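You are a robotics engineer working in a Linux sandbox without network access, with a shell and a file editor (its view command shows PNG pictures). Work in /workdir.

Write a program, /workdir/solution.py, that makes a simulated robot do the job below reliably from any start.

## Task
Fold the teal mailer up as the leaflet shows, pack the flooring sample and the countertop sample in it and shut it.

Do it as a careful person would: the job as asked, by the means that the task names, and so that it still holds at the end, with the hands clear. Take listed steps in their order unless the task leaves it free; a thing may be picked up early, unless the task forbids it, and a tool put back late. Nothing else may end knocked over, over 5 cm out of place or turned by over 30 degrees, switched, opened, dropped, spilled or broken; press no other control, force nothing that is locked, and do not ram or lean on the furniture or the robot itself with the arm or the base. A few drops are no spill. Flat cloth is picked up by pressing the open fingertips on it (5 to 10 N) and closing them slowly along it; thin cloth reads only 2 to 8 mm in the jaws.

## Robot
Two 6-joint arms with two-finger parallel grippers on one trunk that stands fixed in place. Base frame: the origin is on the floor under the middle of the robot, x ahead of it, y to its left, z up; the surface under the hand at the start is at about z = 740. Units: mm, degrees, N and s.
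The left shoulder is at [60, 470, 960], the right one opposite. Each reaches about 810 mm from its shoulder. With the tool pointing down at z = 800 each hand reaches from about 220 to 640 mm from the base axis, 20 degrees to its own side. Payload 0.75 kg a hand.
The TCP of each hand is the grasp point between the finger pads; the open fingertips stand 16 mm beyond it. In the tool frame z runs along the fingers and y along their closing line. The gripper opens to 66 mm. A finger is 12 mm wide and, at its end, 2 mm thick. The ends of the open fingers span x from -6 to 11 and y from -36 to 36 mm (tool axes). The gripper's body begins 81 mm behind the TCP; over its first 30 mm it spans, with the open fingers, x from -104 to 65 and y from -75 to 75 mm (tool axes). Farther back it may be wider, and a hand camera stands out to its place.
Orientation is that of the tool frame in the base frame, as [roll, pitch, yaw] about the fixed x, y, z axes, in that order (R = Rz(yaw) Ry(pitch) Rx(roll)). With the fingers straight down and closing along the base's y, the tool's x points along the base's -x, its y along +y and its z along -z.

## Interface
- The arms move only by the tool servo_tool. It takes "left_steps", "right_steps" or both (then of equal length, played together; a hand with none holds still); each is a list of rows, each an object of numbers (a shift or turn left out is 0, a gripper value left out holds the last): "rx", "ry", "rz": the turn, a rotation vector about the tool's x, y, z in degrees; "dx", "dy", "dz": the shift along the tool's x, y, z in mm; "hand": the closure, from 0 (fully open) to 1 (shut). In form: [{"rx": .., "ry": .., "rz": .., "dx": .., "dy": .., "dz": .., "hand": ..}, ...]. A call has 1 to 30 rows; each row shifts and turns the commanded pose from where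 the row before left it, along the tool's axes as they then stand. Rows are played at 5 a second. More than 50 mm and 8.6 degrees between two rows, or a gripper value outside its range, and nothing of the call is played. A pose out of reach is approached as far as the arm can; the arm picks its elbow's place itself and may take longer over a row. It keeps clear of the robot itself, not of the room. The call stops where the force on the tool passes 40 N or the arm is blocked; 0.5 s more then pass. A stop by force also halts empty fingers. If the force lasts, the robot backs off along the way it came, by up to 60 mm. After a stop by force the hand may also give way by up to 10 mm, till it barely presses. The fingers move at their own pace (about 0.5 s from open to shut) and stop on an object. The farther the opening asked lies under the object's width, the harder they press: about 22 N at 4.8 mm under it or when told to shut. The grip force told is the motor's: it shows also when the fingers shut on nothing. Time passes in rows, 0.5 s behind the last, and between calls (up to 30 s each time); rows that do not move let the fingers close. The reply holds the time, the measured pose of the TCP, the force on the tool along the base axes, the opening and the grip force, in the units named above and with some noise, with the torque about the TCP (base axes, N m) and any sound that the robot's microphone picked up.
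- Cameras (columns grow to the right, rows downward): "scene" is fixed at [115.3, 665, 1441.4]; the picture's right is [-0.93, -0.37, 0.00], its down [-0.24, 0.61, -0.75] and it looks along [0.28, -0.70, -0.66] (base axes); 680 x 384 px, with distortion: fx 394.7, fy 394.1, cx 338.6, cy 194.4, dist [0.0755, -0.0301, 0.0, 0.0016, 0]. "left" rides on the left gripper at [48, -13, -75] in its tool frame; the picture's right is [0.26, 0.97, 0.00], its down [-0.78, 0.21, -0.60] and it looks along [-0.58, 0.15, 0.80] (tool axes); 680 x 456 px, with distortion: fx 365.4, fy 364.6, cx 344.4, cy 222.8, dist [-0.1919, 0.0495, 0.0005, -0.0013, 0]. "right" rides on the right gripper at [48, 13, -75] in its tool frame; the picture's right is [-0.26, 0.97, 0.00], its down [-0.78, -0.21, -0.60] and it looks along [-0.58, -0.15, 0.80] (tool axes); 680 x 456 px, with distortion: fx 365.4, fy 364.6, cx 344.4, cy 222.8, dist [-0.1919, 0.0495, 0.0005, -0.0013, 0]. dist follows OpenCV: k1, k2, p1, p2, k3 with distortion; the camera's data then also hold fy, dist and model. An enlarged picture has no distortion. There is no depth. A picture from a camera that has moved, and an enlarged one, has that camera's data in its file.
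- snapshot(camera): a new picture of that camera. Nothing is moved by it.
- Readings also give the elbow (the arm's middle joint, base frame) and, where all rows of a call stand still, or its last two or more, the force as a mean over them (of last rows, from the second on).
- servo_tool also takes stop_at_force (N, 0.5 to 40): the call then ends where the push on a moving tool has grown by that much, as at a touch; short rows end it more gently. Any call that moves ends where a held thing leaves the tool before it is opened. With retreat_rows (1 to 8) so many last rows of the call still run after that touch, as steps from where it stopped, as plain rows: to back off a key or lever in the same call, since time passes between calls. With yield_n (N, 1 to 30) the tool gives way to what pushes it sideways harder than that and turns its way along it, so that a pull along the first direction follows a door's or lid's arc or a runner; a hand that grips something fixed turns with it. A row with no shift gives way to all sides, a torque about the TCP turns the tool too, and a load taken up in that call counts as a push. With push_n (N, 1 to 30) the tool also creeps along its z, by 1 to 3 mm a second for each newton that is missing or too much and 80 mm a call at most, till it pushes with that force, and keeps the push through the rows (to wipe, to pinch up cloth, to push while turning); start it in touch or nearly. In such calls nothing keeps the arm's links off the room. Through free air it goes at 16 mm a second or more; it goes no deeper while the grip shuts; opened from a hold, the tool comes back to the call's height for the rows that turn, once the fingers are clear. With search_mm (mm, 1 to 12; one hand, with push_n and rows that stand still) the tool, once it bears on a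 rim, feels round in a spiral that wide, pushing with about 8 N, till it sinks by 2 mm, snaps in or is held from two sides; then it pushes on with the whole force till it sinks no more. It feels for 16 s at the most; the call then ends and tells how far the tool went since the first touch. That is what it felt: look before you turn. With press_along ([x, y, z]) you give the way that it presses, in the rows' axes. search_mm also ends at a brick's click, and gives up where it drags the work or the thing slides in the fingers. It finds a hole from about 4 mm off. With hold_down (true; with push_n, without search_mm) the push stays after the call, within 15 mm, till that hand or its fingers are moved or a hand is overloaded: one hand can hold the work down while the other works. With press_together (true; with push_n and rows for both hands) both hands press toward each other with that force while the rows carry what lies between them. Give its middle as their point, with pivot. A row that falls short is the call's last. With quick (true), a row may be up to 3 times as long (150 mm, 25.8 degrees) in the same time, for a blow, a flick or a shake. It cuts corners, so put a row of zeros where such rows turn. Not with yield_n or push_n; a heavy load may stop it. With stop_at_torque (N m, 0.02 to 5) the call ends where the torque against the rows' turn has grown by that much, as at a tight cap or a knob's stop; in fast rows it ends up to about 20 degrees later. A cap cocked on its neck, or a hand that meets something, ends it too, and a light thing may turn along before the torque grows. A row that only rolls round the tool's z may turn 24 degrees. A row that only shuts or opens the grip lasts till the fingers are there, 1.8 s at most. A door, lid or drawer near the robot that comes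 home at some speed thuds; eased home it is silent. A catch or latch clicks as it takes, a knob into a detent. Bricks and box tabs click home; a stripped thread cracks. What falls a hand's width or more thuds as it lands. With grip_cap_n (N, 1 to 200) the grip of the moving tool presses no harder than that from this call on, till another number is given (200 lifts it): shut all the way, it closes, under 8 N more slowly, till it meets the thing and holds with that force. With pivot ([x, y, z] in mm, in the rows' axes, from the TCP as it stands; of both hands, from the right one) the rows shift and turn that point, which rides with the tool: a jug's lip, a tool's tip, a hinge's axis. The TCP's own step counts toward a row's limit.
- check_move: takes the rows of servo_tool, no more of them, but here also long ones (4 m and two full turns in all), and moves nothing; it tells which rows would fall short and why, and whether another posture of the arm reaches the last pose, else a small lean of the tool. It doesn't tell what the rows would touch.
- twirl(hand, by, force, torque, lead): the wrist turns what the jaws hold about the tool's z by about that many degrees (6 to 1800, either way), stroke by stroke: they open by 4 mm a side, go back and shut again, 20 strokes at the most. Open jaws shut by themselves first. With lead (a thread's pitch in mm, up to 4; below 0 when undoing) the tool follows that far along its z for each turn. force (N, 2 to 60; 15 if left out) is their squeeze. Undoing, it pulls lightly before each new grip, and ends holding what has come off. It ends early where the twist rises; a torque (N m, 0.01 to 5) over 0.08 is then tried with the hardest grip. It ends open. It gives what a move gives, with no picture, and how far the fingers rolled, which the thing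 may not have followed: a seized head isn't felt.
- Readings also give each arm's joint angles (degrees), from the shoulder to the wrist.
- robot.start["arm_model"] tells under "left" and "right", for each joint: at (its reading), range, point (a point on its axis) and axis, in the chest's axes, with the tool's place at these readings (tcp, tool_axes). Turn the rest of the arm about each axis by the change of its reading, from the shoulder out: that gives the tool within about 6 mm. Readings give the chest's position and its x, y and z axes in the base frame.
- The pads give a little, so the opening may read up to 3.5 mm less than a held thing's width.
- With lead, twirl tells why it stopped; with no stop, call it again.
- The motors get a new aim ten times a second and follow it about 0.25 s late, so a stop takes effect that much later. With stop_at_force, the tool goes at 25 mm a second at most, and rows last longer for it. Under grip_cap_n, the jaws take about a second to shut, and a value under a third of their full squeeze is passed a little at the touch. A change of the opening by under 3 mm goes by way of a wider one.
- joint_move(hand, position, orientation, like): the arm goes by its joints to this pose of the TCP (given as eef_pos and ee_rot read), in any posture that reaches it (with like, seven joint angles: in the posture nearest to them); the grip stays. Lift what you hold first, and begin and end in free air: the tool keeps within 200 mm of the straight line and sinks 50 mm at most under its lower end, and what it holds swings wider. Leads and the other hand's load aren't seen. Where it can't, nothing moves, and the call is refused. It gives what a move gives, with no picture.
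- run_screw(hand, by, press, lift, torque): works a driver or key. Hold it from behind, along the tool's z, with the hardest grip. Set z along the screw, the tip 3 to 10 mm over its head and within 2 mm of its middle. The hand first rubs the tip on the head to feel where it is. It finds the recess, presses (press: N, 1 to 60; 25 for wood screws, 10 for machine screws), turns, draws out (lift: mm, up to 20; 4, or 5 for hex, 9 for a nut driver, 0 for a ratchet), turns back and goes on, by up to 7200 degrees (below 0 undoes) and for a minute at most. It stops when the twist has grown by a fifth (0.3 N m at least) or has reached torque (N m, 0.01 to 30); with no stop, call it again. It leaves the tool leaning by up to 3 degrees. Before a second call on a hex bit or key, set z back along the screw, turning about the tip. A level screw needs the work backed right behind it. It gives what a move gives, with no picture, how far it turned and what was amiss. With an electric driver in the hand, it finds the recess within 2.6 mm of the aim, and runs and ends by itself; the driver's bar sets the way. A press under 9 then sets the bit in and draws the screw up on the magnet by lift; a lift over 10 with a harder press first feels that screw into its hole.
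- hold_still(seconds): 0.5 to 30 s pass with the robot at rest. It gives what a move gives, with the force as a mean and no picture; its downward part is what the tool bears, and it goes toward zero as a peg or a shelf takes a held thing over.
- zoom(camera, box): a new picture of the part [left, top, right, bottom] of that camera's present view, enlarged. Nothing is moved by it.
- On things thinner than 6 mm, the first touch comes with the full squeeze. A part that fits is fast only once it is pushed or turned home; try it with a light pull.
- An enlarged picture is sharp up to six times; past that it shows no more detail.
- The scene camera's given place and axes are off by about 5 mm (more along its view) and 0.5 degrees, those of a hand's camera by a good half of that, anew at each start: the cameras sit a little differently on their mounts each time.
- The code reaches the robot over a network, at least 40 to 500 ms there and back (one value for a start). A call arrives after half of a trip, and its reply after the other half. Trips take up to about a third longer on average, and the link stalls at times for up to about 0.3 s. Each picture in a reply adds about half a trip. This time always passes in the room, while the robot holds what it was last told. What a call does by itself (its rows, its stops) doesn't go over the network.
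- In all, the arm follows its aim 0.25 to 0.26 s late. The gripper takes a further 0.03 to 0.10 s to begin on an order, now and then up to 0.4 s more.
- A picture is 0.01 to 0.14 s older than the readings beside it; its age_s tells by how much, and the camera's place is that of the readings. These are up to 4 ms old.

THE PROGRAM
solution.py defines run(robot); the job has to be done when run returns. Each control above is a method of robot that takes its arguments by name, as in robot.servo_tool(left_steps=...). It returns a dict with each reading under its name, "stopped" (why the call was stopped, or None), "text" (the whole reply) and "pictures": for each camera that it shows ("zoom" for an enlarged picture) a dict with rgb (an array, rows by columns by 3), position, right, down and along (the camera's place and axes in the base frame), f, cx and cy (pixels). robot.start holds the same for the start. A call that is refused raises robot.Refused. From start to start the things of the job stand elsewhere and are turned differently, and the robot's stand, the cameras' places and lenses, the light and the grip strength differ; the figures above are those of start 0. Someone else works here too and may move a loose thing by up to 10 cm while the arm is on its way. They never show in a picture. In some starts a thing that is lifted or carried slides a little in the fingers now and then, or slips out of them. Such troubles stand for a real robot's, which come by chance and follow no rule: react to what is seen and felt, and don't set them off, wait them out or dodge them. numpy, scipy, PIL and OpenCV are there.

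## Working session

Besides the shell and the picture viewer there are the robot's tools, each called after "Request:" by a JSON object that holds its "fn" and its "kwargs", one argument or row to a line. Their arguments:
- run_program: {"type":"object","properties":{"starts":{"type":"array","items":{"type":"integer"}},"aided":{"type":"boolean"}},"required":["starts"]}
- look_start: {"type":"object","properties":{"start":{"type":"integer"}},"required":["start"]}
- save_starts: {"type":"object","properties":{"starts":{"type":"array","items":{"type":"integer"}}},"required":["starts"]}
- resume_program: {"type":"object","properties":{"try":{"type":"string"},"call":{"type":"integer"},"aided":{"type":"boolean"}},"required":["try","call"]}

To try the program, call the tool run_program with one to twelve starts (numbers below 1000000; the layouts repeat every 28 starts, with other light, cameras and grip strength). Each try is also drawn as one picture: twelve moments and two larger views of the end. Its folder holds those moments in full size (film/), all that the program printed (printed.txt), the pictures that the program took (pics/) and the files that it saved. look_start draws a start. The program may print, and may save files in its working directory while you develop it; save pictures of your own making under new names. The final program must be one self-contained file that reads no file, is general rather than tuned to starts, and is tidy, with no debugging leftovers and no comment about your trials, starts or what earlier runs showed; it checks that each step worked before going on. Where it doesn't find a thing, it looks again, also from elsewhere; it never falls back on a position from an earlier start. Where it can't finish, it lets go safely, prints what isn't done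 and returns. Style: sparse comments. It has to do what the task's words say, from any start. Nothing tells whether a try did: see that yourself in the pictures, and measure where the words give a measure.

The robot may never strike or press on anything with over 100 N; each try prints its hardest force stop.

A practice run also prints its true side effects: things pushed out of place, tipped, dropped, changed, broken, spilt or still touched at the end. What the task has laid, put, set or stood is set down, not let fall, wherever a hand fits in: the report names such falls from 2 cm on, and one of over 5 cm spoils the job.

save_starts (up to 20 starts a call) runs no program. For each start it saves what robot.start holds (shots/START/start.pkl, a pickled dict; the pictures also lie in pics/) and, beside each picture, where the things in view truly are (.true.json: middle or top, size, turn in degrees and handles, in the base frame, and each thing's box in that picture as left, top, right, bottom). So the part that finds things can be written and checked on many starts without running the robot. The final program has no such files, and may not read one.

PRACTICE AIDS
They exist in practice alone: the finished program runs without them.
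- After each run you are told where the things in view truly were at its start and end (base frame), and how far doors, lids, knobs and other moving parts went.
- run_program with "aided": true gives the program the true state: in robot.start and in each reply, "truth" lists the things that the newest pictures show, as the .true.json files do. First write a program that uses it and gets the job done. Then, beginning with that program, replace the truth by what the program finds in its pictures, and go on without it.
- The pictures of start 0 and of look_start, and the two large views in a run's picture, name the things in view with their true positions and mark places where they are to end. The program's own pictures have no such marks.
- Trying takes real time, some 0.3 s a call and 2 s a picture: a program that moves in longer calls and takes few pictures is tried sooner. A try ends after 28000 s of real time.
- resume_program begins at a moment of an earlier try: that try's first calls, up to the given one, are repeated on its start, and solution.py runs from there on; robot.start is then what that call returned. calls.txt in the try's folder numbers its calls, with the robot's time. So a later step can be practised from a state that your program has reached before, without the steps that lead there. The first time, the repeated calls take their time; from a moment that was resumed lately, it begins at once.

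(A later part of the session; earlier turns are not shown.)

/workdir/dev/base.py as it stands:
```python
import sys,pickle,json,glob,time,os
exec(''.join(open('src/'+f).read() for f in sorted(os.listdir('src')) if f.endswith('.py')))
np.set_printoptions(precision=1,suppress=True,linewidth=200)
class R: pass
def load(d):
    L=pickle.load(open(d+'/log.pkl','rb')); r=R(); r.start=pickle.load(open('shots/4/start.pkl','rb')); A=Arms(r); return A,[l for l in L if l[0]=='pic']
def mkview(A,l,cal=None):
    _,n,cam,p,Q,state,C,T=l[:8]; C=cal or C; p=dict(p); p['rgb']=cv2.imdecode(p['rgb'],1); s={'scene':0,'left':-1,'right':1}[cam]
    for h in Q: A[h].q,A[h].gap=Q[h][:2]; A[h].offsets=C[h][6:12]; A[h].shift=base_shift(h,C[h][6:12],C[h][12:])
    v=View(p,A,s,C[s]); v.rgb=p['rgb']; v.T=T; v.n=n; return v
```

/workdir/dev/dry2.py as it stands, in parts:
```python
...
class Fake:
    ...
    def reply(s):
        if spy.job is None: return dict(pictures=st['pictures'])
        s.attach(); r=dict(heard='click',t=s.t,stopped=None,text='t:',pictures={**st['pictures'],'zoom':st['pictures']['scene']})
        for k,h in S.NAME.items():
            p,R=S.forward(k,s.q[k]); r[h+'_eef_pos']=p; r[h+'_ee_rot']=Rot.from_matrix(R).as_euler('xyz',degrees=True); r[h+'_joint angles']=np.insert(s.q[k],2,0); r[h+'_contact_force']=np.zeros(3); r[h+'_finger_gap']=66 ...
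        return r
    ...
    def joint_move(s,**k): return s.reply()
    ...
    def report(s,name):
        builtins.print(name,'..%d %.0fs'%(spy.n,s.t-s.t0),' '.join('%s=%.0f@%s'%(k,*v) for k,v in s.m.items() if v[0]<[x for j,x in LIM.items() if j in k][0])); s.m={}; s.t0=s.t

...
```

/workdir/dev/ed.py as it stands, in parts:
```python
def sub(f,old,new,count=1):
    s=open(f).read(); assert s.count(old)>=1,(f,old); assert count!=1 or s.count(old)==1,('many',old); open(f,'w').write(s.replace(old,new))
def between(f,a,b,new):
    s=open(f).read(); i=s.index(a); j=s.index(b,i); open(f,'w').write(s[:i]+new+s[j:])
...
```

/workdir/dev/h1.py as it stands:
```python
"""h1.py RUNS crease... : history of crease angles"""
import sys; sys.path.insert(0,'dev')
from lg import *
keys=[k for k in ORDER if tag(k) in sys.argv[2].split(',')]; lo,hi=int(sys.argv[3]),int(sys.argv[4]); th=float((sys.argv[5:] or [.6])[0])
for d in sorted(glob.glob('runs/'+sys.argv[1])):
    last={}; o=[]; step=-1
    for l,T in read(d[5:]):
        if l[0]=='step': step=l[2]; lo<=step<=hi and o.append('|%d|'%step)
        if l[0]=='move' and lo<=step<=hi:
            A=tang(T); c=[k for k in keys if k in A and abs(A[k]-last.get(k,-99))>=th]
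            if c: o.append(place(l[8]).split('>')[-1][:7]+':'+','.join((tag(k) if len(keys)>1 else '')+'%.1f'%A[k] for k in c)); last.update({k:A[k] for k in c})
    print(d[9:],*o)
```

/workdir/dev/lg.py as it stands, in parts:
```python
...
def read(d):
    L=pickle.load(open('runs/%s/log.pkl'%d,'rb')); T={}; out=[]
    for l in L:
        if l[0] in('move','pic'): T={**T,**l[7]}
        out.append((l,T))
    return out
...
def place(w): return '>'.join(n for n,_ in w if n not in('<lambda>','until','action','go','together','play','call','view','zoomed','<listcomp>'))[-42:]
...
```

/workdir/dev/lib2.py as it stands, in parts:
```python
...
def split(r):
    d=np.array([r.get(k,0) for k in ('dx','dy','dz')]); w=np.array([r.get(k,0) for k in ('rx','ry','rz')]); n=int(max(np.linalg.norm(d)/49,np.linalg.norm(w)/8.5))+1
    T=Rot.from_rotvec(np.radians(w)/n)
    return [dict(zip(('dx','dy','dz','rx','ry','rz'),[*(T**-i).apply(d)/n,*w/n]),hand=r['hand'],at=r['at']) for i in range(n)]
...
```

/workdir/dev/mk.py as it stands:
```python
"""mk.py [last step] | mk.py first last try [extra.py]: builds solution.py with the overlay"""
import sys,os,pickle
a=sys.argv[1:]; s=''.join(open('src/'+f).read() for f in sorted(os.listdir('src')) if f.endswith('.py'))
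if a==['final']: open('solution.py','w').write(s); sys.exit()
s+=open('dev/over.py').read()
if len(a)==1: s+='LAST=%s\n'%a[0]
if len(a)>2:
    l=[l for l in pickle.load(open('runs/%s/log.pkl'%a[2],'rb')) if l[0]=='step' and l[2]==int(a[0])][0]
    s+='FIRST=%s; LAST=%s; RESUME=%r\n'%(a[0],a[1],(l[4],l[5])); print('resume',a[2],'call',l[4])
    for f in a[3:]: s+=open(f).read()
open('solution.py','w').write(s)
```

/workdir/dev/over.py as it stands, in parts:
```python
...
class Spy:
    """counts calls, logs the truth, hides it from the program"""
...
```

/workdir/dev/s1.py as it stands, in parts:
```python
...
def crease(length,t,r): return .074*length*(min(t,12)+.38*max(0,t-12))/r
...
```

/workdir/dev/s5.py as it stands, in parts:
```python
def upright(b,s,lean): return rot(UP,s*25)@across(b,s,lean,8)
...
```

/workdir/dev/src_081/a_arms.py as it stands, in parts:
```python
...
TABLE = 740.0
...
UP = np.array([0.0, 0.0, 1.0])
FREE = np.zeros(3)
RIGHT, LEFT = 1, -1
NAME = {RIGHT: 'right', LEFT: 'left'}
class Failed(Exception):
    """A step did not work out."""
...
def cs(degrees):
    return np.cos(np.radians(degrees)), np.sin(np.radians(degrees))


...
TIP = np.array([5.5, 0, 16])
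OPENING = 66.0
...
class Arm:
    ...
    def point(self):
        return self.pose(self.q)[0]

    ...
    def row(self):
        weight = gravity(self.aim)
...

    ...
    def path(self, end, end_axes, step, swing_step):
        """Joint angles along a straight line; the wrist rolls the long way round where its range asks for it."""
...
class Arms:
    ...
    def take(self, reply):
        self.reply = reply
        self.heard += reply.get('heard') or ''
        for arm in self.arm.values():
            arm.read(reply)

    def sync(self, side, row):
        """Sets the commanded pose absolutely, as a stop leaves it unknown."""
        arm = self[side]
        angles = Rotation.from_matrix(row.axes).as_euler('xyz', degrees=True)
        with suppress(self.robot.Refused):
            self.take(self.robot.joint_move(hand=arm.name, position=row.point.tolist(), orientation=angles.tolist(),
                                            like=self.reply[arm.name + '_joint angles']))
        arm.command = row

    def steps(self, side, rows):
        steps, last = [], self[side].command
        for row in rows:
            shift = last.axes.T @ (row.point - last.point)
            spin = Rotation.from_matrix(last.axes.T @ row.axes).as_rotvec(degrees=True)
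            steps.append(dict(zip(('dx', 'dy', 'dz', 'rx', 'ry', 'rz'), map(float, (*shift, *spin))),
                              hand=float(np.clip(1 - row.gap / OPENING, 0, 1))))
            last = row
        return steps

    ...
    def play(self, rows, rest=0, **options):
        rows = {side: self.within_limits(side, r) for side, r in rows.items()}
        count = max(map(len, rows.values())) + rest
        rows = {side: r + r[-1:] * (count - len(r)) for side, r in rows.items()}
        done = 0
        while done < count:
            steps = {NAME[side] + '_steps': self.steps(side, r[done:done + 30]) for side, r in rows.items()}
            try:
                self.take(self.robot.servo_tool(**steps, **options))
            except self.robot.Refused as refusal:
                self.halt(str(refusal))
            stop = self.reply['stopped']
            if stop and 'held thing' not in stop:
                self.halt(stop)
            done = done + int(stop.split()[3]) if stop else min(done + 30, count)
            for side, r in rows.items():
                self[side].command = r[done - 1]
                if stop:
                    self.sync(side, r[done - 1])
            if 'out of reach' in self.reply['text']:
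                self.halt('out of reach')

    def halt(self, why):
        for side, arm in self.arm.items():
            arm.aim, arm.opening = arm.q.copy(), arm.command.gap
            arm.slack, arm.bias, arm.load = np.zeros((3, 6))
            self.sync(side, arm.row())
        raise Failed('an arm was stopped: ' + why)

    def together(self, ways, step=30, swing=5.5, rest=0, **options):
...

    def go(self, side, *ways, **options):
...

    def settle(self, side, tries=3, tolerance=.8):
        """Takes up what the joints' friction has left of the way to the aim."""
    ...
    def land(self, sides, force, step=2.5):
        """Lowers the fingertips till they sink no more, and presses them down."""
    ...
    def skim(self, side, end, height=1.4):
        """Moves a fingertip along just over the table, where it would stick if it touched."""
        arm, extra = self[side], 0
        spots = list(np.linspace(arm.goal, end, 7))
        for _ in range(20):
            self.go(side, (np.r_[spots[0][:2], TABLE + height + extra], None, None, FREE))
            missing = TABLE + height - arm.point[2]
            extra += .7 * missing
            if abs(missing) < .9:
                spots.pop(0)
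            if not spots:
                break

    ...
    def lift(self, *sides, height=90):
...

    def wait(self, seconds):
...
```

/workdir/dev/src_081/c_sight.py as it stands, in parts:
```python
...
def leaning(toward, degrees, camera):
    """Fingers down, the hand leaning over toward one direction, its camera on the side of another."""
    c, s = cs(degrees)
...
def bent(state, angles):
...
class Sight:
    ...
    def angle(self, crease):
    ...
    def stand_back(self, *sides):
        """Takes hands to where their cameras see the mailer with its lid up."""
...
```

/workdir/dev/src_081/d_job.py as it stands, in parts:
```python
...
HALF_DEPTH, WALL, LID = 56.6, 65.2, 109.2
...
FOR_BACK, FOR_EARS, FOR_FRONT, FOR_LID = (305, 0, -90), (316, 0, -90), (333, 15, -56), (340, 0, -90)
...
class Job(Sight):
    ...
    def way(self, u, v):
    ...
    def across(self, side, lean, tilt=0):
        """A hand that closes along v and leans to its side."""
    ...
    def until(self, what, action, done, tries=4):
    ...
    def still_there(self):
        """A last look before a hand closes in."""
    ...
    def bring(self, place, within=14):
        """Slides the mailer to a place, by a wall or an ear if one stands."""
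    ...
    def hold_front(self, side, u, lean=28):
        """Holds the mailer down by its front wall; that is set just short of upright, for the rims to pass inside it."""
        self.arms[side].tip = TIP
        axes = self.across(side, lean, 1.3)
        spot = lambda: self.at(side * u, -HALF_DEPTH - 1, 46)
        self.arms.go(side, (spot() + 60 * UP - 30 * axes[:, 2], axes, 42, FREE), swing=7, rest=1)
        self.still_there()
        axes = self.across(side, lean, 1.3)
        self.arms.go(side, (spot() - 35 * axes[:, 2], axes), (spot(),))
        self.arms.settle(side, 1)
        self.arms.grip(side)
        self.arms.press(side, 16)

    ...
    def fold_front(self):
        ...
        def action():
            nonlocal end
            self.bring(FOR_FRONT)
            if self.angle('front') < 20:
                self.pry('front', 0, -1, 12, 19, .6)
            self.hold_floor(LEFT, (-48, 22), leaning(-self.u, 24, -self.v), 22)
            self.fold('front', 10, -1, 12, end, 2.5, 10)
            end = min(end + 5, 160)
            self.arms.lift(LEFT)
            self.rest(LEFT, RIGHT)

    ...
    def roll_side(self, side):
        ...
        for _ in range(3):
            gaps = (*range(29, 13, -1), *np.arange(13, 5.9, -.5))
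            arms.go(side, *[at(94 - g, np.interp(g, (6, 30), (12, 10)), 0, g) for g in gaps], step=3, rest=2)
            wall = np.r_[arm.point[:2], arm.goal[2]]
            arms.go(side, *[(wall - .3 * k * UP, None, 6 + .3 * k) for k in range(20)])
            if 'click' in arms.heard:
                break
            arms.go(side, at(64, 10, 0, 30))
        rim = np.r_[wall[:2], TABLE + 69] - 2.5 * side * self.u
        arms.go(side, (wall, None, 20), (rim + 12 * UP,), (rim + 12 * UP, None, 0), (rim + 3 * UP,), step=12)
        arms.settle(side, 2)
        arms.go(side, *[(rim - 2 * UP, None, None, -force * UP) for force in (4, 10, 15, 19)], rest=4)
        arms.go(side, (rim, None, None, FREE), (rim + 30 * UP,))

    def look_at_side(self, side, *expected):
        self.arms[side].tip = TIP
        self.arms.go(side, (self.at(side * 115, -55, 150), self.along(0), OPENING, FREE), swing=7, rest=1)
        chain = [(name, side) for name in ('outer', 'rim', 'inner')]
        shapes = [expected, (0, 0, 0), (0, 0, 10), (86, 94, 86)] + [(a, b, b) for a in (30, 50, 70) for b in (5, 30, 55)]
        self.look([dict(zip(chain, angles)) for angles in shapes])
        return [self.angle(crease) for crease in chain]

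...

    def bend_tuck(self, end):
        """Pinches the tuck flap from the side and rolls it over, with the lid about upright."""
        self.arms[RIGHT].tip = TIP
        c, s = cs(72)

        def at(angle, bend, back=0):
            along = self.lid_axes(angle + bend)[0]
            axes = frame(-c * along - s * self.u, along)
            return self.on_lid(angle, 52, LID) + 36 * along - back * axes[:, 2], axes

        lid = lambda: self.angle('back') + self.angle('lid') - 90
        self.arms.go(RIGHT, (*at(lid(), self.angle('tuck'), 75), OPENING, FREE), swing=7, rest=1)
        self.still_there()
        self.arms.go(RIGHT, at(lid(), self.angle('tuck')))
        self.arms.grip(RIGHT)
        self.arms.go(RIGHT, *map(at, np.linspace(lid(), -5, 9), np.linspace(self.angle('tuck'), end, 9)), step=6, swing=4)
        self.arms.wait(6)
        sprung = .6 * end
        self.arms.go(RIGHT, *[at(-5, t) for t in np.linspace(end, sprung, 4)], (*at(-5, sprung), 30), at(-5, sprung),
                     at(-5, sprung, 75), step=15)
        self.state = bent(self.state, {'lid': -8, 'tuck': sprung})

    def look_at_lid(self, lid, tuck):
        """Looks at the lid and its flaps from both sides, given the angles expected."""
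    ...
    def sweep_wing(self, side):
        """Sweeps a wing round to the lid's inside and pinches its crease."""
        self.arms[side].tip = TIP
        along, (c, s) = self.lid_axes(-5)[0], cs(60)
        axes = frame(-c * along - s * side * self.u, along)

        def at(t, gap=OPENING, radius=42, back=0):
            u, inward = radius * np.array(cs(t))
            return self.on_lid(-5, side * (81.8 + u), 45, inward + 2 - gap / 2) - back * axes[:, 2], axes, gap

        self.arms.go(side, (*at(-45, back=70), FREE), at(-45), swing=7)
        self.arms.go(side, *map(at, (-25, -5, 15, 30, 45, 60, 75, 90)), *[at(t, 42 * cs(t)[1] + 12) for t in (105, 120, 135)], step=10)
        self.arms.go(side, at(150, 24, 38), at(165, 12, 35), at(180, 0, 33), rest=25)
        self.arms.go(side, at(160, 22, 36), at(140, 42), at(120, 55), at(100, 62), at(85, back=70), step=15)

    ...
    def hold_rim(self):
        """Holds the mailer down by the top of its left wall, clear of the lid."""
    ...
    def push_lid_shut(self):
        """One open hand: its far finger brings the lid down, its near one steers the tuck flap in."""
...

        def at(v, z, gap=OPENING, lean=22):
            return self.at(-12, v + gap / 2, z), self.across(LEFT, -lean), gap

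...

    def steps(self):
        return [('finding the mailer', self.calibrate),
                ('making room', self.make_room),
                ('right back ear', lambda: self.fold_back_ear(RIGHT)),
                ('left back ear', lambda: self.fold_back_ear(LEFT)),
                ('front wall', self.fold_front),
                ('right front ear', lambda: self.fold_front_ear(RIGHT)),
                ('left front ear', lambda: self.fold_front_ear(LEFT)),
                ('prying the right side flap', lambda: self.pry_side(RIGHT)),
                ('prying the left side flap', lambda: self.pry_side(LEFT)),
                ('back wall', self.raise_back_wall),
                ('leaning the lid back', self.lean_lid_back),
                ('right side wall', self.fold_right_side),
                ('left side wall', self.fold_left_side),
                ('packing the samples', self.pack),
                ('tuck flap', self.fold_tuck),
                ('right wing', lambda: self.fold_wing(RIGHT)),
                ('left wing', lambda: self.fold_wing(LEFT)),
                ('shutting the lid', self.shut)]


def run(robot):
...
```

```bash
cd /workdir && for s in 25 0 1 20; do python3 dev/lg.py 081_start$s f 745 999 | tail -2;  python3 - <<E
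import pickle,numpy as np
np.set_printoptions(precision=1,suppress=True,linewidth=200)
L=pickle.load(open('runs/081_start$s/log.pkl','rb'))
print([l for l in L if l[0]=='fit'][-1][2][6:10])
T={}
for l in L[-12:]:
    if l[0] in('move','pic'): T.update(l[7])
print({n[12:]:t['now'] for n,t in T.items() if 'now' in t and ('back wall' in n or n.endswith('lid') or 'tuck' in n or 'front wall' in n)})
E
done; python3 dev/lg.py 081_start25 m 739 749 | cut -c1-140; cat dev/pv.py
```

```text
   749 shut>done>look_at_lid>look -1.3,-0.6,0.5 hits 357 0.99 l 105/92 t 82/87
749 t1388 M336,-5,741/-93/0  -> [18 end]
[ 90.5  88.  104.5  82. ]
{'lid': 92.5, 'front wall': 88.0, 'tuck flap': 86.9}
   781 shut>done>look_at_lid>look 0.6,1.1,0.3 hits 264 1.00 l 104/97
781 t1551 M333,4,741/-91/0  -> [18 end]
[ 89.5  84.1 104.1  82. ]
{'tuck flap': 82.4, 'front wall': 88.1, 'lid': 96.6, 'back wall': 85.8}
== 081_start1
[ 89.8  83.6 101.4  82. ]
{'front wall': 88.2, 'tuck flap': 80.5, 'lid': 98.3}
   804 shut>done>look_at_lid>look -0.6,-1.1,0.0 hits 267 0.99 l 103/98
804 t1425 M324,1,741/-95/0  -> [18 end]
[ 89.9  82.4 102.6  82. ]
{'tuck flap': 80.6, 'front wall': 87.5, 'lid': 98.2}
== 081_start25
739 shut>push_lid_shut R(-13,-4,88 e-1,1,7 F1,-1,15 g63.9) M344,-1,741/-89/0 f=88 b=84 l=67 t=115 Rfe=90 Rbe=90 Ro=90 Rr=91 Ri=88 Rw=100 Lfe
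740 shut>push_lid_shut R(-9,-52,67 e3,-0,-5 F0,1,7 g65.9) M337,-3,741/-93/0 l=92 t=87  
741 hut>push_lid_shut>land R(-9,-52,66 e3,0,-4 F1,2,12 g65.8) M337,-3,741/-93/0   
742 hut>push_lid_shut>land R(-9,-52,66 e3,0,-2 F3,1,17 g65.5) M337,-3,741/-93/0   
743 hut>push_lid_shut>land R(-9,-51,66 e-0,0,-0 F1,2,18 g65.5) M337,-3,741/-93/0   
744 hut>push_lid_shut>wait M337,-3,741/-93/0   
745 shut>lift R(-9,-53,135 e-0,-1,-5 F1,1,-4 g66.1) L(-91,-8,135 e-1,-1,-5 F-0,-1,-6 g0.0) M336,-5,741/-93/0   
746 look_at_lid>stand_back R(341,4,218 e1,-1,-2 F-1,2,-5 g66.1) L(-334,13,217 e-5,-1,-3 F1,0,-6 g65.7) M336,-5,741/-93/0   
749 t1388 M336,-5,741/-93/0  -> [18 end]
"""pv.py RUN n1,n2,.. [map] [width]: pictures with the outline of the next fit"""
exec(open('dev/base.py').read())
from PIL import Image
def pics(spec,mode='',W=660,cols=3):
    out=[]
    for run,ns in spec:
        A,P=load('runs/'+run); L=pickle.load(open('runs/%s/log.pkl'%run,'rb'))
        for n in ns:
            l=[p for p in P if p[1]>=n][0]; v=mkview(A,l); F=[f for f in L if f[0] in('fit','sample') and f[1]>=l[1]]; F=[f for f in F if f[1]==F[0][1]]; f=max(F,key=lambda f:f[4])
            shape,st=(MAILER,f[2]) if f[0]=='fit' else ([s for s in SAMPLES.values() if s.name==f[2]][0],f[3])
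            im=v.rgb.copy() if mode in('','raw') else np.repeat(np.clip(v.maps[mode]*255,0,255).astype(np.uint8)[...,None],3,2)
            if mode!='raw':
                im[v.clear<.5]//=2; i,p,o=shape.silhouette(st,v.eye); m=v.match(shape,st,4)
                for k,q in zip(i,v.project(p)[0]): cv2.circle(im,tuple(np.round(q).astype(int)),1,(255,255,0) if k in m.index else (255,0,0),-1)
            im=cv2.resize(im,(W,int(im.shape[0]*W/im.shape[1])),interpolation=cv2.INTER_AREA)[:int(W*.68)]; im=np.pad(im,((0,int(W*.68)-len(im)),(0,0),(0,0))); cv2.putText(im,'%s %d'%(run[4:],l[1]),(4,16),0,.55,(255,0,0),2); out.append(im)
    out+=[out[0]*0]*(-len(out)%cols); Image.fromarray(np.vstack([np.hstack(out[i:i+cols]) for i in range(0,len(out),cols)])).save('dev/t.png')
if __name__=='__main__':
    a=[x for x in sys.argv[1:] if x not in('raw','teal','warm')]; pics([(r,list(map(int,n.split(',')))) for r,n in zip(a[::2],a[1::2])],([x for x in sys.argv if x in('raw','teal','warm')]+[''])[0])
```

View /workdir/runs/081_start25/film.png

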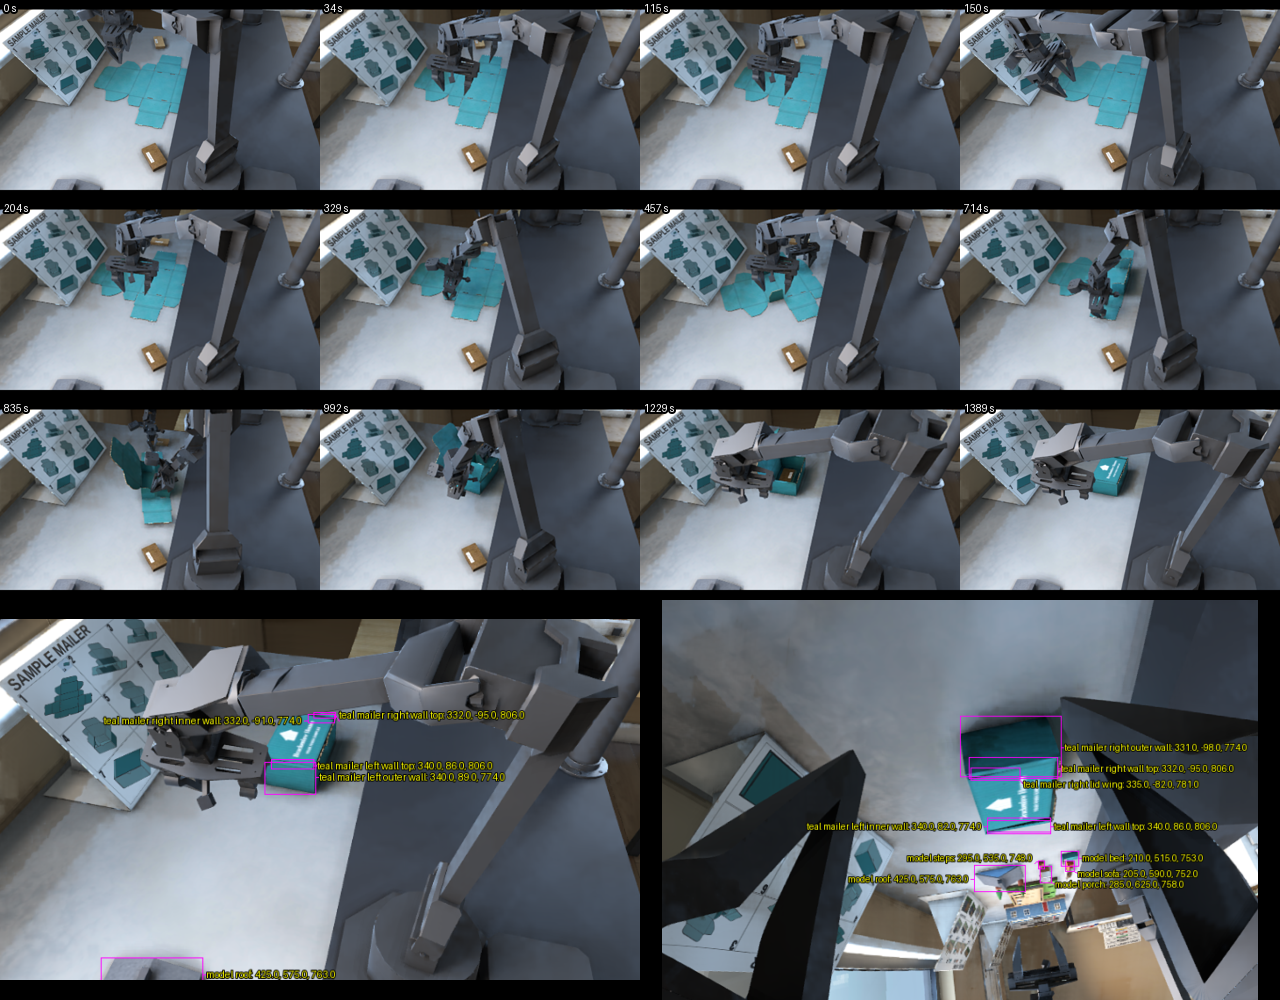

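```bash
cd /workdir && python3 dev/h1.py '081*' Rr,Ri 11 18 1.5 | sed 's/roll_si://g; s/|1[3-8]| //g' | cut -c1-400 | sed 's/.*\(Rr9[5-9][^ ]* \)/.. \1/' ; python3 dev/h1.py '081*' Lr,Li 12 18 1.5 | sed 's/roll_si://g; s/|1[3-8]| //g' | awk '{printf "%s ",$1; for(i=NF-6;i<=NF;i++) printf "%s ",$i; print ""}'; python3 dev/lg.py 081_start1 m 560 600 | grep -E 'roll_side' | tail -14 | cut -c1-150
```

```text
.. Rr98.0,Ri62.7 Rr70.9,Ri109.1 Rr79.6,Ri100.7 Rr82.7,Ri97.7 Rr94.7,Ri85.6 |12| rest:Ri87.1 release:Rr92.1 |18|
.. Rr96.6,Ri65.2 Rr72.3,Ri107.8 Rr81.5,Ri98.8 Ri97.0 Rr94.3,Ri86.1 |12| release:Rr92.7,Ri87.8 release:Rr90.5 |18|
.. Rr97.8,Ri44.1 Ri61.2 settle:Ri62.9 Rr70.4,Ri109.7 Rr78.9,Ri100.3 Rr81.3,Ri98.4 Rr94.3,Ri86.1 |12| rest:Rr92.8,Ri87.6 release:Rr91.3 |18|
.. Rr98.4,Ri53.3 Ri63.3 Rr70.6,Ri109.5 Rr81.8,Ri98.6 Rr90.8,Ri89.6 |12| |18|
.. Rr98.1,Ri49.5 Ri62.9 Rr72.3,Ri107.9 Rr80.7,Ri98.7 Rr94.3,Ri86.1 |12| settle:Ri87.6 carry:Rr92.6 push_li:Rr91.1
.. Rr98.7,Ri50.2 Ri63.2 Rr71.2,Ri108.9 Rr79.4,Ri99.9 Rr81.9,Ri97.4 |12| skim:Rr83.4 release:Ri95.6 |17|
.. Rr98.0,Ri43.3 Ri60.9 settle:Ri62.9 Rr70.7,Ri109.3 Rr80.4,Ri98.9 Rr91.8,Ri88.6 |12| release:Rr90.1 |18|
.. Rr98.0,Ri51.9 Ri63.2 Rr70.9,Ri109.1 Rr81.0,Ri98.5 Rr94.4,Ri86.0 |12| settle:Rr92.9,Ri87.5 release:Rr91.3 |18|
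.. Rr97.9,Ri50.2 Rr93.2,Ri69.5 Rr70.8,Ri109.3 Rr78.8,Ri100.5 Rr80.7 Ri97.4 Rr94.6,Ri85.8 |12| settle:Rr93.1,Ri87.3 sweep_w:Rr91.6 |17|
.. Rr98.0,Ri55.1 Ri63.3 Rr69.9,Ri110.2 Rr80.5,Ri99.2 Rr86.1,Ri94.0 |12| |18|
start0 settle:Li65.9 Lr70.8,Li109.3 Lr79.1,Li100.2 Lr80.8 Li98.4 Lr92.3,Li88.1 |18| 
start1 lift_si:Lr1.4,Li13.1 Lr18.6,Li25.7 Lr93.6,Li49.9 Li67.0 Lr70.6,Li109.5 Lr79.9,Li99.4 |18| 
start10 Lr70.7,Li109.3 Lr78.2,Li101.3 Lr79.8 Li99.2 Lr93.1,Li87.2 push_li:Lr91.4 |18| 
start13 wait:Li53.7 Li68.8 Lr70.7,Li109.4 Lr79.4,Li100.5 Lr81.3,Li98.0 Lr91.2,Li89.2 |18| 
start17 settle:Lr19.2 Lr93.9,Li49.7 Li66.9 Lr70.6,Li109.5 Lr79.9,Li99.4 Lr92.7,Li87.7 land:Lr94.5,Li85.9 
start2 Lr92.8,Li53.5 Li69.5 Lr70.7,Li109.4 Lr79.8,Li99.5 Lr81.8,Li98.0 Lr89.2,Li91.1 push_li:Lr87.7 
start20 Lr92.2,Li68.5 Lr70.7,Li109.4 Lr77.1,Li102.1 Lr79.0 Li99.8 Lr91.5,Li88.8 |18| 
start25 Lr70.8,Li109.3 Lr78.5,Li101.8 Lr80.4,Li100.0 Li98.1 Lr93.2,Li87.2 push_li:Lr91.7 |18| 
start4 Lr93.6,Li50.2 Li67.6 Lr70.6,Li109.5 Lr79.7,Li99.6 Lr81.5,Li97.8 Lr91.8,Li88.6 |17| 
start7 Lr76.3,Li103.9 Lr77.8 Lr79.6,Li100.6 Li99.1 Lr85.1,Li95.3 release:Li93.4 |18| 
```

```bash
cd /workdir && for s in 1 7 2; do python3 - <<E
import subprocess
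o=subprocess.run('python3 dev/lg.py 081_start$s m 450 700',shell=True,capture_output=True,text=True).stdout.split('\n')
idx=[i for i,l in enumerate(o) if 'click' in l]
for i in idx[-2:]:
    print('--')
    for l in o[i-1:i+7]:
        if 'roll_side' in l: print(l[:4],l[l.index('roll_side')+9:][:120])
E
done
```

```text
--
479   R(90,-7,12 e-1,1,-0 F-11,8,-0 g8.6) M312,14,742/-75/0   
480   R(92,-4,4 e1,3,-2 F-1,-1,5 g12.0) M314,14,741/-74/0 Rr=82 Ri=99  click, click
481   R(89,-10,71 e1,-2,-1 F-1,1,8 g0.2) M314,15,741/-74/0 Ri=97  
482  >settle R(88,-10,70 e0,-2,-2 F7,-8,5 g0.2) M314,15,741/-73/0 Ro=90  
483  >settle R(88,-6,71 e1,1,-1 F5,-8,4 g0.2) M315,15,741/-73/0   
484   R(87,-6,69 e-1,2,2 F-2,1,28 g0.2) M316,15,741/-73/0 Rr=94 Ri=86  
485   R(90,-6,98 e2,1,-1 F0,-2,-5 g0.2) M316,15,742/-73/0 Rr=93  
--
541   L(-80,-8,7 e-1,-0,-3 F-7,-6,2 g30.4) M305,-29,741/-105/0   
542   L(-88,-8,11 e3,-0,-1 F6,4,0 g8.8) M304,-28,742/-105/0   click, click
543   L(-88,-8,11 e3,-0,-1 F6,4,-0 g8.8) M304,-28,742/-105/0   
544   L(-87,-7,3 e1,1,-3 F-4,-4,3 g10.8) M305,-29,741/-105/0 Lr=81 Li=98  
545   L(-83,-10,68 e2,-2,-4 F2,1,4 g0.1) M305,-29,741/-105/0   
546  >settle L(-84,-9,69 e2,-0,-3 F6,4,-5 g0.1) M305,-29,741/-105/0   
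547  >settle L(-87,-9,73 e-2,-0,1 F7,7,-2 g0.1) M305,-29,741/-105/0   
548   L(-89,-9,68 e-4,-1,1 F2,3,23 g0.1) M305,-29,741/-105/0   
--
485   R(89,-8,12 e-2,-0,0 F-5,3,0 g8.5) M305,25,742/-77/0   
486   R(89,-7,4 e-0,1,-3 F4,-4,5 g10.8) M306,25,741/-76/0 Rr=80 Ri=99  click, click
487   R(84,-8,68 e-3,0,-4 F1,-2,4 g0.0) M307,25,741/-76/0   
488  >settle R(86,-9,68 e-1,-1,-4 F-10,7,0 g0.0) M308,25,741/-75/0 Lbe=89  
489  >settle R(91,-9,70 e4,-1,-2 F-7,6,-3 g0.0) M310,24,742/-74/0 Lbe=88  
490   R(91,-8,69 e4,-0,2 F0,-0,23 g0.0) M310,24,741/-74/0 Rr=86 Ri=94  
491   R(89,-7,98 e2,2,-1 F0,-0,-5 g0.0) M310,24,742/-74/0   
--
552   L(-91,-12,7 e0,-4,-5 F9,6,0 g8.7) M305,-16,742/-104/0   
553   L(-91,-17,2 e-0,-4,-5 F3,1,8 g10.4) M304,-16,741/-104/0   click, click
554   L(-91,-15,68 e-2,-3,-4 F2,1,2 g0.3) M304,-16,741/-104/0 Li=99  
555  >settle L(-89,-12,69 e-1,0,-3 F-7,-6,1 g0.3) M304,-16,741/-104/0   
556  >settle L(-89,-13,72 e-0,-1,0 F3,2,-5 g0.3) M304,-16,741/-104/0   
557   L(-89,-14,67 e-0,-2,0 F2,3,22 g0.3) M304,-16,741/-104/0 Lr=85 Li=95  
558   L(-88,-16,98 e1,-3,-1 F-0,-1,-5 g0.3) M304,-16,741/-104/0   
--
481   R(80,-7,7 e1,1,-3 F7,-6,2 g30.7) M313,25,742/-76/0   
482   R(90,-7,9 e-1,1,-3 F-10,8,-0 g8.4) M313,25,742/-76/0 Rr=81  click, click
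483   R(90,-7,9 e-1,1,-3 F-11,8,-1 g8.4) M313,25,742/-76/0   
484   R(90,-4,4 e-0,3,-3 F5,-7,3 g11.2) M315,25,741/-75/0 Rr=82 Ri=97  
485   R(86,-4,69 e-1,3,-3 F-1,2,4 g0.2) M315,25,741/-75/0 Lbe=90  
486  >settle R(86,-7,69 e-2,-1,-3 F-9,7,-3 g0.2) M315,25,741/-75/0   
487  >settle R(92,-9,71 e4,-2,-1 F-7,7,-3 g0.2) M315,25,742/-75/0   
488   R(92,-9,68 e4,-2,1 F2,-3,25 g0.2) M315,25,741/-75/0 Ro=90  
--
548   L(-81,-8,8 e-2,0,-2 F-3,-4,2 g29.9) M306,-20,741/-106/0   
549   L(-89,-10,10 e2,-2,-2 F13,8,-0 g8.2) M306,-19,742/-106/0 Rr=84 Ri=96  click, click
550   L(-89,-10,10 e2,-2,-2 F12,8,1 g8.2) M305,-18,742/-106/0   
551   L(-89,-12,3 e-0,-2,-3 F1,-1,6 g11.8) M305,-18,741/-106/0 Lr=82 Li=98  
552   L(-87,-11,69 e-1,-1,-3 F2,1,8 g0.3) M305,-19,741/-106/0   
553  >settle L(-87,-11,71 e-0,-1,-1 F-1,-1,-6 g0.3) M305,-19,741/-106/0   
554  >settle L(-87,-11,71 e-1,-1,-1 F7,7,-3 g0.3) M305,-19,741/-106/0   
555   L(-86,-11,68 e0,-1,1 F3,4,26 g0.3) M305,-19,741/-106/0 Lr=89 Li=91  
```

```bash
cd /workdir && python3 - <<'E'
import sys; sys.path.insert(0,'dev')
from lg import *
from collections import Counter
c=Counter(); txt=set()
for d in sorted(glob.glob('runs/08[01]*')):
    for l,T in read(d[5:]):
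        if l[0]=='move' and l[9]: c[(place(l[8])[-38:],l[3],l[9][l[9].index(':'):][:30])]+=1; txt.add(l[9][l[9].index(':'):]) 
for k,v in sorted(c.items()): print(v,k)
print(txt)
E
```

```text
4 ('fold_front>fold', 'servo_tool', ': the force on the tool passed')
8 ('fold_front>fold>skim', 'servo_tool', ': the force on the tool passed')
1 ('fold_right_side>fold_side>lift_side', 'servo_tool', ': the force on the tool passed')
6 ('fold_right_side>fold_side>roll_side', 'servo_tool', ': the held thing left the tool')
1 ('pack>grasp>grip', 'servo_tool', ': the force on the tool passed')
1 ('pry_side>pry>skim', 'servo_tool', ': the force on the tool passed')
4 ('shut>push_lid_shut', 'servo_tool', ': the held thing left the tool')
1 ('shut>push_lid_shut>settle', 'servo_tool', ': the held thing left the tool')
2 ('shut>push_lid_shut>sync', 'joint_move', ': the held thing left the tool')
{': the force on the tool passed its limit at 40 N (the readings are from after the stop); the commanded pose is now the measured one', ': the force on the tool passed its limit at 60 N (the readings are from after the stop); the commanded pose is now the measured one', ': the held thing left the tool; the commanded pose is now the measured one'}
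```

```bash
cd /workdir && python3 - <<'E'
exec(open('dev/ed.py').read())
between(A,"    def sync(self, side, row):","    def steps(self, side, rows):",'''    def sync(self):
        """Sets both commanded poses anew, as any stop resets them."""
        for _ in range(3):
            stops = []
            for arm in self.arm.values():
                angles = Rotation.from_matrix(arm.command.axes).as_euler('xyz', degrees=True)
                with suppress(self.robot.Refused):
                    self.take(self.robot.joint_move(hand=arm.name, position=arm.command.point.tolist(),
                                                    orientation=angles.tolist(), like=self.reply[arm.name + '_joint angles']))
                    stops.append(self.reply['stopped'])
            if not any(stops):
                break

''')
sub(A,"""                self[side].command = r[done - 1]
                if stop:
                    self.sync(side, r[done - 1])
""","""                self[side].command = r[done - 1]
            if stop:
                self.sync()
""")
sub(A,"""        for side, arm in self.arm.items():
            arm.aim, arm.opening = arm.q.copy(), arm.command.gap
            arm.slack, arm.bias, arm.load = np.zeros((3, 6))
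            self.sync(side, arm.row())
""","""        for arm in self.arm.values():
            arm.aim, arm.opening = arm.q.copy(), arm.command.gap
            arm.slack, arm.bias, arm.load = np.zeros((3, 6))
            arm.command = arm.row()
        self.sync()
""")
sub(A,"""            extra += .7 * missing
""","""            extra += .7 * missing
            if extra < -8:
                raise Failed('the finger got on top of the card')
""")
sub(D,"-HALF_DEPTH - 1, 46)","-HALF_DEPTH - 1, 51)")
sub(D,"(-48, 22), leaning(-self.u, 24, -self.v), 22)","(-48, 24), leaning(self.way(-1, .4), 26, -self.v), 22)")
between(D,"        rim = np.r_[wall[:2], TABLE + 69]","    def look_at_side(",'''        rim = np.r_[wall[:2], TABLE + 67]
        arms.go(side, (wall, None, 20), (rim + 14 * UP,), step=12)
        for inward in (2, 5):
            spot = rim - inward * side * self.u
            arms.go(side, (spot + 10 * UP, None, 0))
            arms.settle(side, 2)
            arms.go(side, *[(spot, None, None, -force * UP) for force in (0, 4, 10, 15, 19)], rest=4)
            arms.go(side, (spot + 2 * UP, None, None, FREE), (spot + 14 * UP,))
        arms.go(side, (rim + 32 * UP,))

''')
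sub(D,"""    def bend_tuck(self, end):
        \"\"\"Pinches the tuck flap from the side and rolls it over, with the lid about upright.\"\"\"
        self.arms[RIGHT].tip = TIP
        c, s = cs(72)
""","""    def bend_tuck(self, end, slant=72, clearance=75):
        \"\"\"Pinches the tuck flap from the side and rolls it over, which leaves the lid about upright.\"\"\"
        self.arms[RIGHT].tip = TIP
        c, s = cs(slant)
""")
sub(D,"self.angle('tuck'), 75), OPENING, FREE)","self.angle('tuck'), clearance), OPENING, FREE)")
sub(D,"at(150, 24, 38), at(165, 12, 35), at(180, 0, 33), rest=25)","at(150, 24, 38), at(163, 15, 35), at(171, 10, 33), rest=25)")
between(D,"        def at(v, z, gap=OPENING, lean=22):","    def steps(self):",'''        def at(ahead, z, gap=OPENING, down=0, lean=22):
            """A waypoint that has the near fingertip that far ahead of the lid's crease."""
            return self.at(-12, hinge - ahead + gap / 2, z), self.across(LEFT, -lean), gap, -down * UP

        def arc(t, radius):
            return at(radius * cs(t)[1], 66.5 + radius * cs(t)[0], lean=np.interp(t, (0, 40), (31, 22)))

        self.arms.go(RIGHT, at(43, 230, lean=31), at(-7, 222, lean=31), arc(-10, 140), arc(-10, 130))
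        self.arms.go(RIGHT, *[arc(t, 125) for t in range(0, 51, 10)], step=5)
        self.arms.settle(RIGHT, 2)
        self.arms.go(RIGHT, at(94, 129, 52, 2), at(91.5, 116, 46, 3), step=2.5)
        self.arms.settle(RIGHT, 2, 1.5)
        # The tuck flap stays pinched against the lid till its tip is well below the front wall's top.
        self.arms.go(RIGHT, at(97, 103, 51.5, 6), at(101, 90.5, 61.5, 9), at(104.5, 84, down=10), at(110, 80, down=9), step=1.2)
        self.arms.go(RIGHT, at(119, 77, down=7), at(132, 75, down=5), step=3)
        self.arms.land([RIGHT], 9, 2)
        self.arms.wait(8)

    def square_up(self):
        """Presses the front and back walls upright between the two hands, which draws the lid home."""
        def at(side, out, z, force=0):
            return self.at(side * 30, side * (HALF_DEPTH + out), z), self.across(side, 25), 0, -side * force * self.v

        self.arms.together({side: [at(side, 22, 120)] for side in NAME}, swing=7, rest=1)
        self.still_there()
        self.arms.together({side: [at(side, 22, 100), at(side, 22, 54)] for side in NAME}, step=15)
        self.arms.together({side: [at(side, 10, 54), at(side, 4, 54, 12)] for side in NAME}, step=1.5, rest=25)
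        self.arms.together({side: [at(side, 6, 54), at(side, 22, 54), at(side, 22, 120)] for side in NAME}, step=12)

    def is_shut(self):
        self.look_at_lid(95, 85)
        return self.angle('back') + self.angle('lid') > 174

    def shut(self):
        def action():
            if 20 < self.angle('lid') < 70:
                self.hold_rim()
                self.bend_tuck(108, 90, 50)
                self.arms.lift(LEFT, height=140)
                self.look_at_lid(-8, 60)
            if self.angle('lid') <= 20:
                self.bring(FOR_LID, 20)
            self.hold_rim()
            self.push_lid_shut()
            self.arms.lift(RIGHT, LEFT, height=140)
            if self.is_shut():
                self.square_up()

        self.until('shut the lid', action, self.is_shut)

''')
E
cat dev/ed.py; python3 dev/mk.py && python3 dev/dry2.py
```

```text
def sub(f,old,new,count=1):
    s=open(f).read(); assert s.count(old)>=1,(f,old); assert count!=1 or s.count(old)==1,('many',old); open(f,'w').write(s.replace(old,new))
def between(f,a,b,new):
    s=open(f).read(); i=s.index(a); j=s.index(b,i); open(f,'w').write(s[:i]+new+s[j:])
A='src/a_arms.py'; B='src/b_vision.py'; C='src/c_sight.py'; D='src/d_job.py'
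finding the mailer ..25 75s 
making room ..29 15s 
right back ear ..85 89s hands=28@fold:1099 rlim2=11@pry:1066
left back ear ..131 72s hands=28@fold:1099 llim2=11@pry:1066
front wall ..184 105s hands=33@fold:1097
right front ear ..201 55s rplate=11@sweep_front_ear:1146 lplate=13@hold_front:1010
left front ear ..212 38s rplate=13@hold_front:1010 lplate=11@sweep_front_ear:1146
prying the right side flap ..237 36s 
prying the left side flap ..262 36s 
back wall ..278 39s rplate=13@hold_front:1010 lplate=8@raise_back_wall:1199 llim2=10@haul_back_wall:1182
leaning the lid back ..283 23s rreach=17@lean_lid_back:1219 lplate=10@lean_lid_back:1218
right side wall ..315 90s lplate=17@ease_back_wall:1207 hands=14@roll_side:1268
left side wall ..357 116s hands=15@roll_side:1268
packing the samples ..400 77s 
tuck flap ..415 50s 
right wing ..426 40s 
left wing ..437 40s 
shutting the lid ..475 88s 
real 15 t 1083
```

```bash
cd /workdir && sed 's/^f=Fake().*//' dev/dry2.py > dev/dry3.py && cat >> dev/dry3.py <<'E'
f=Fake(); spy=S.Spy(f); S.DRY=f; S.SPY.append(spy); j=spy.job=S.Job(spy)
side90={(n,s):90 for n in('front ear','back ear','outer','rim','inner') for s in(1,-1)}
for x,y,a in ((340,0,-90),(317,2,-95),(317,-10,-85),(355,15,-78),(345,-15,-100)):
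    j.state=S.bent(np.r_[x,y,740,0,0,a,np.zeros(16)],{**side90,'front':89,'back':85,'lid':54,'tuck':55}); j.stand_back(1,-1); f.m={}
    j.hold_rim(); j.bend_tuck(108,90,50); j.arms.lift(-1,height=140); j.stand_back(1,-1); f.report('retry %s'%((x,y,a),)); j.square_up(); f.report('  square')
E
python3 dev/dry3.py
```

```text
Traceback (most recent call last):
  File "/workdir/dev/dry3.py", line 70, in <module>
    j.hold_rim(); j.bend_tuck(108,90,50); j.arms.lift(-1,height=140); j.stand_back(1,-1); f.report('retry %s'%((x,y,a),)); j.square_up(); f.report('  square')
                                          ~~~~~~~~~~~^^^^^^^^^^^^^^^
  File "/workdir/solution.py", line 357, in lift
    self.together({side: [(self[side].goal + 3 * UP, None, None, FREE), (np.r_[self[side].goal[:2], TABLE + height],)]
    ~~~~~~~~~~~~~^^^^^^^^^^^^^^^^^^^^^^^^^^^^^^^^^^^^^^^^^^^^^^^^^^^^^^^^^^^^^^^^^^^^^^^^^^^^^^^^^^^^^^^^^^^^^^^^^^^^^
  File "/workdir/solution.py", line 293, in together
    self.play({side: self[side].rows(w, step, swing) for side, w in ways.items()}, rest, **options)
    ~~~~~~~~~^^^^^^^^^^^^^^^^^^^^^^^^^^^^^^^^^^^^^^^^^^^^^^^^^^^^^^^^^^^^^^^^^^^^^^^^^^^^^^^^^^^^^^
  File "/workdir/solution.py", line 270, in play
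    self.take(self.robot.servo_tool(**steps, **options))
              ~~~~~~~~~~~~~~~~~~~~~^^^^^^^^^^^^^^^^^^^^
  File "/workdir/solution.py", line 1648, in call
    try: r=getattr(s.r,name)(**k)
           ~~~~~~~~~~~~~~~~~^^^^^
  File "/workdir/dev/dry3.py", line 33, in servo_tool
    q=S.inverse(k,p,R,s.q[k]); s.note(h+'dq',25-np.abs(q-s.q[k]).max()); lim=np.minimum(q-RANGE[k][:,0],RANGE[k][:,1]-q); s.note(h+'lim%d'%(lim.argmin()+1),lim.min()); s.note(h+'q5',abs(q[4]))
                               ~~~~~~^^^^^^^^^^^^^^^^^^^^^^^^^^^^^^^^^^
  File "/workdir/dev/dry3.py", line 15, in note
    if v<s.m.get(k,(1e9,))[0]: s.m[k]=(v,'%s:%d'%[w for w in spy.where() if w[1]>LINE and w[0] not in('call','<lambda>','servo_tool')][-1])
                                                 ~~~~~~~~~~~~~~~~~~~~~~~~~~~~~~~~~~~~~~~~~~~~~~~~~~~~~~~~~~~~~~~~~~~~~~~~~~~~~~~~~~~~~^^^^
IndexError: list index out of range
```

```bash
cd /workdir && sed -i "s/'%s:%d'%\[w for w in spy.where() if w\[1\]>LINE and w\[0\] not in('call','<lambda>','servo_tool')\]\[-1\]/'%s:%d'%([('top',0)]+[w for w in spy.where() if w[1]>LINE and w[0] not in('call','<lambda>','servo_tool')])[-1]/" dev/dry2.py dev/dry3.py && python3 dev/dry3.py; python3 -c "
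import pickle; print(pickle.load(open('shots/4/start.pkl','rb'))['arm_model']['right']['range'])"
```

```text
retry (340, 0, -90) ..18 44s 
  square ..23 20s 
retry (317, 2, -95) ..41 47s rplate=16@bend_tuck:1470
  square ..46 20s lplate=11@square_up:1572
retry (317, -10, -85) ..64 47s 
  square ..69 20s lplate=2@square_up:1572
retry (355, 15, -78) ..87 46s 
  square ..92 20s 
retry (345, -15, -100) ..110 47s 
  square ..115 20s 
[[-175.0, 175.0], [-104.0, 70.0], [0.0, 0.0], [2.0, 178.0], [-175.0, 175.0], [-105.0, 126.0], [-175.0, 175.0]]
```

```bash
cd /workdir && python3 - <<'E'
exec(open('dev/ed.py').read())
between(D,"            return self.at(side * 30, side * (HALF_DEPTH + out), z)","    def is_shut(",'''            return self.at(side * 35, side * (HALF_DEPTH + out), z), self.across(side, 20), 0, -side * force * self.v

        self.arms.together({side: [at(side, 18, 120)] for side in NAME}, swing=7, rest=1)
        self.still_there()
        self.arms.together({side: [at(side, 18, 100), at(side, 18, 57)] for side in NAME}, step=15)
        self.arms.together({side: [at(side, 10, 57), at(side, 3, 57, 12)] for side in NAME}, step=1.5, rest=25)
        self.arms.together({side: [at(side, 5, 57), at(side, 18, 57), at(side, 18, 120)] for side in NAME}, step=12)

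''')
E
cat > dev/x_force.py <<'E'
_push=Job.push_lid_shut
def push(s):
    if not hasattr(s,'forced') and int(abs(s.robot.start['left_eef_pos'][1]*10))%4==0:
        s.forced=1; print('forced shut failure'); d=-14*s.v[:2]; s.state[:2]+=d
        try: _push(s)
        finally: s.state[:2]-=d
    else: _push(s)
Job.push_lid_shut=push
E
python3 dev/mk.py && python3 dev/dry3.py && cat dev/x_force.py >> solution.py
```

```text
retry (340, 0, -90) ..18 44s 
  square ..23 19s 
retry (317, 2, -95) ..41 47s rplate=16@bend_tuck:1470
  square ..46 19s lplate=15@square_up:1572
retry (317, -10, -85) ..64 46s 
  square ..69 19s lplate=6@square_up:1572
retry (355, 15, -78) ..87 46s 
  square ..92 19s 
retry (345, -15, -100) ..110 47s 
  square ..115 19s 
```

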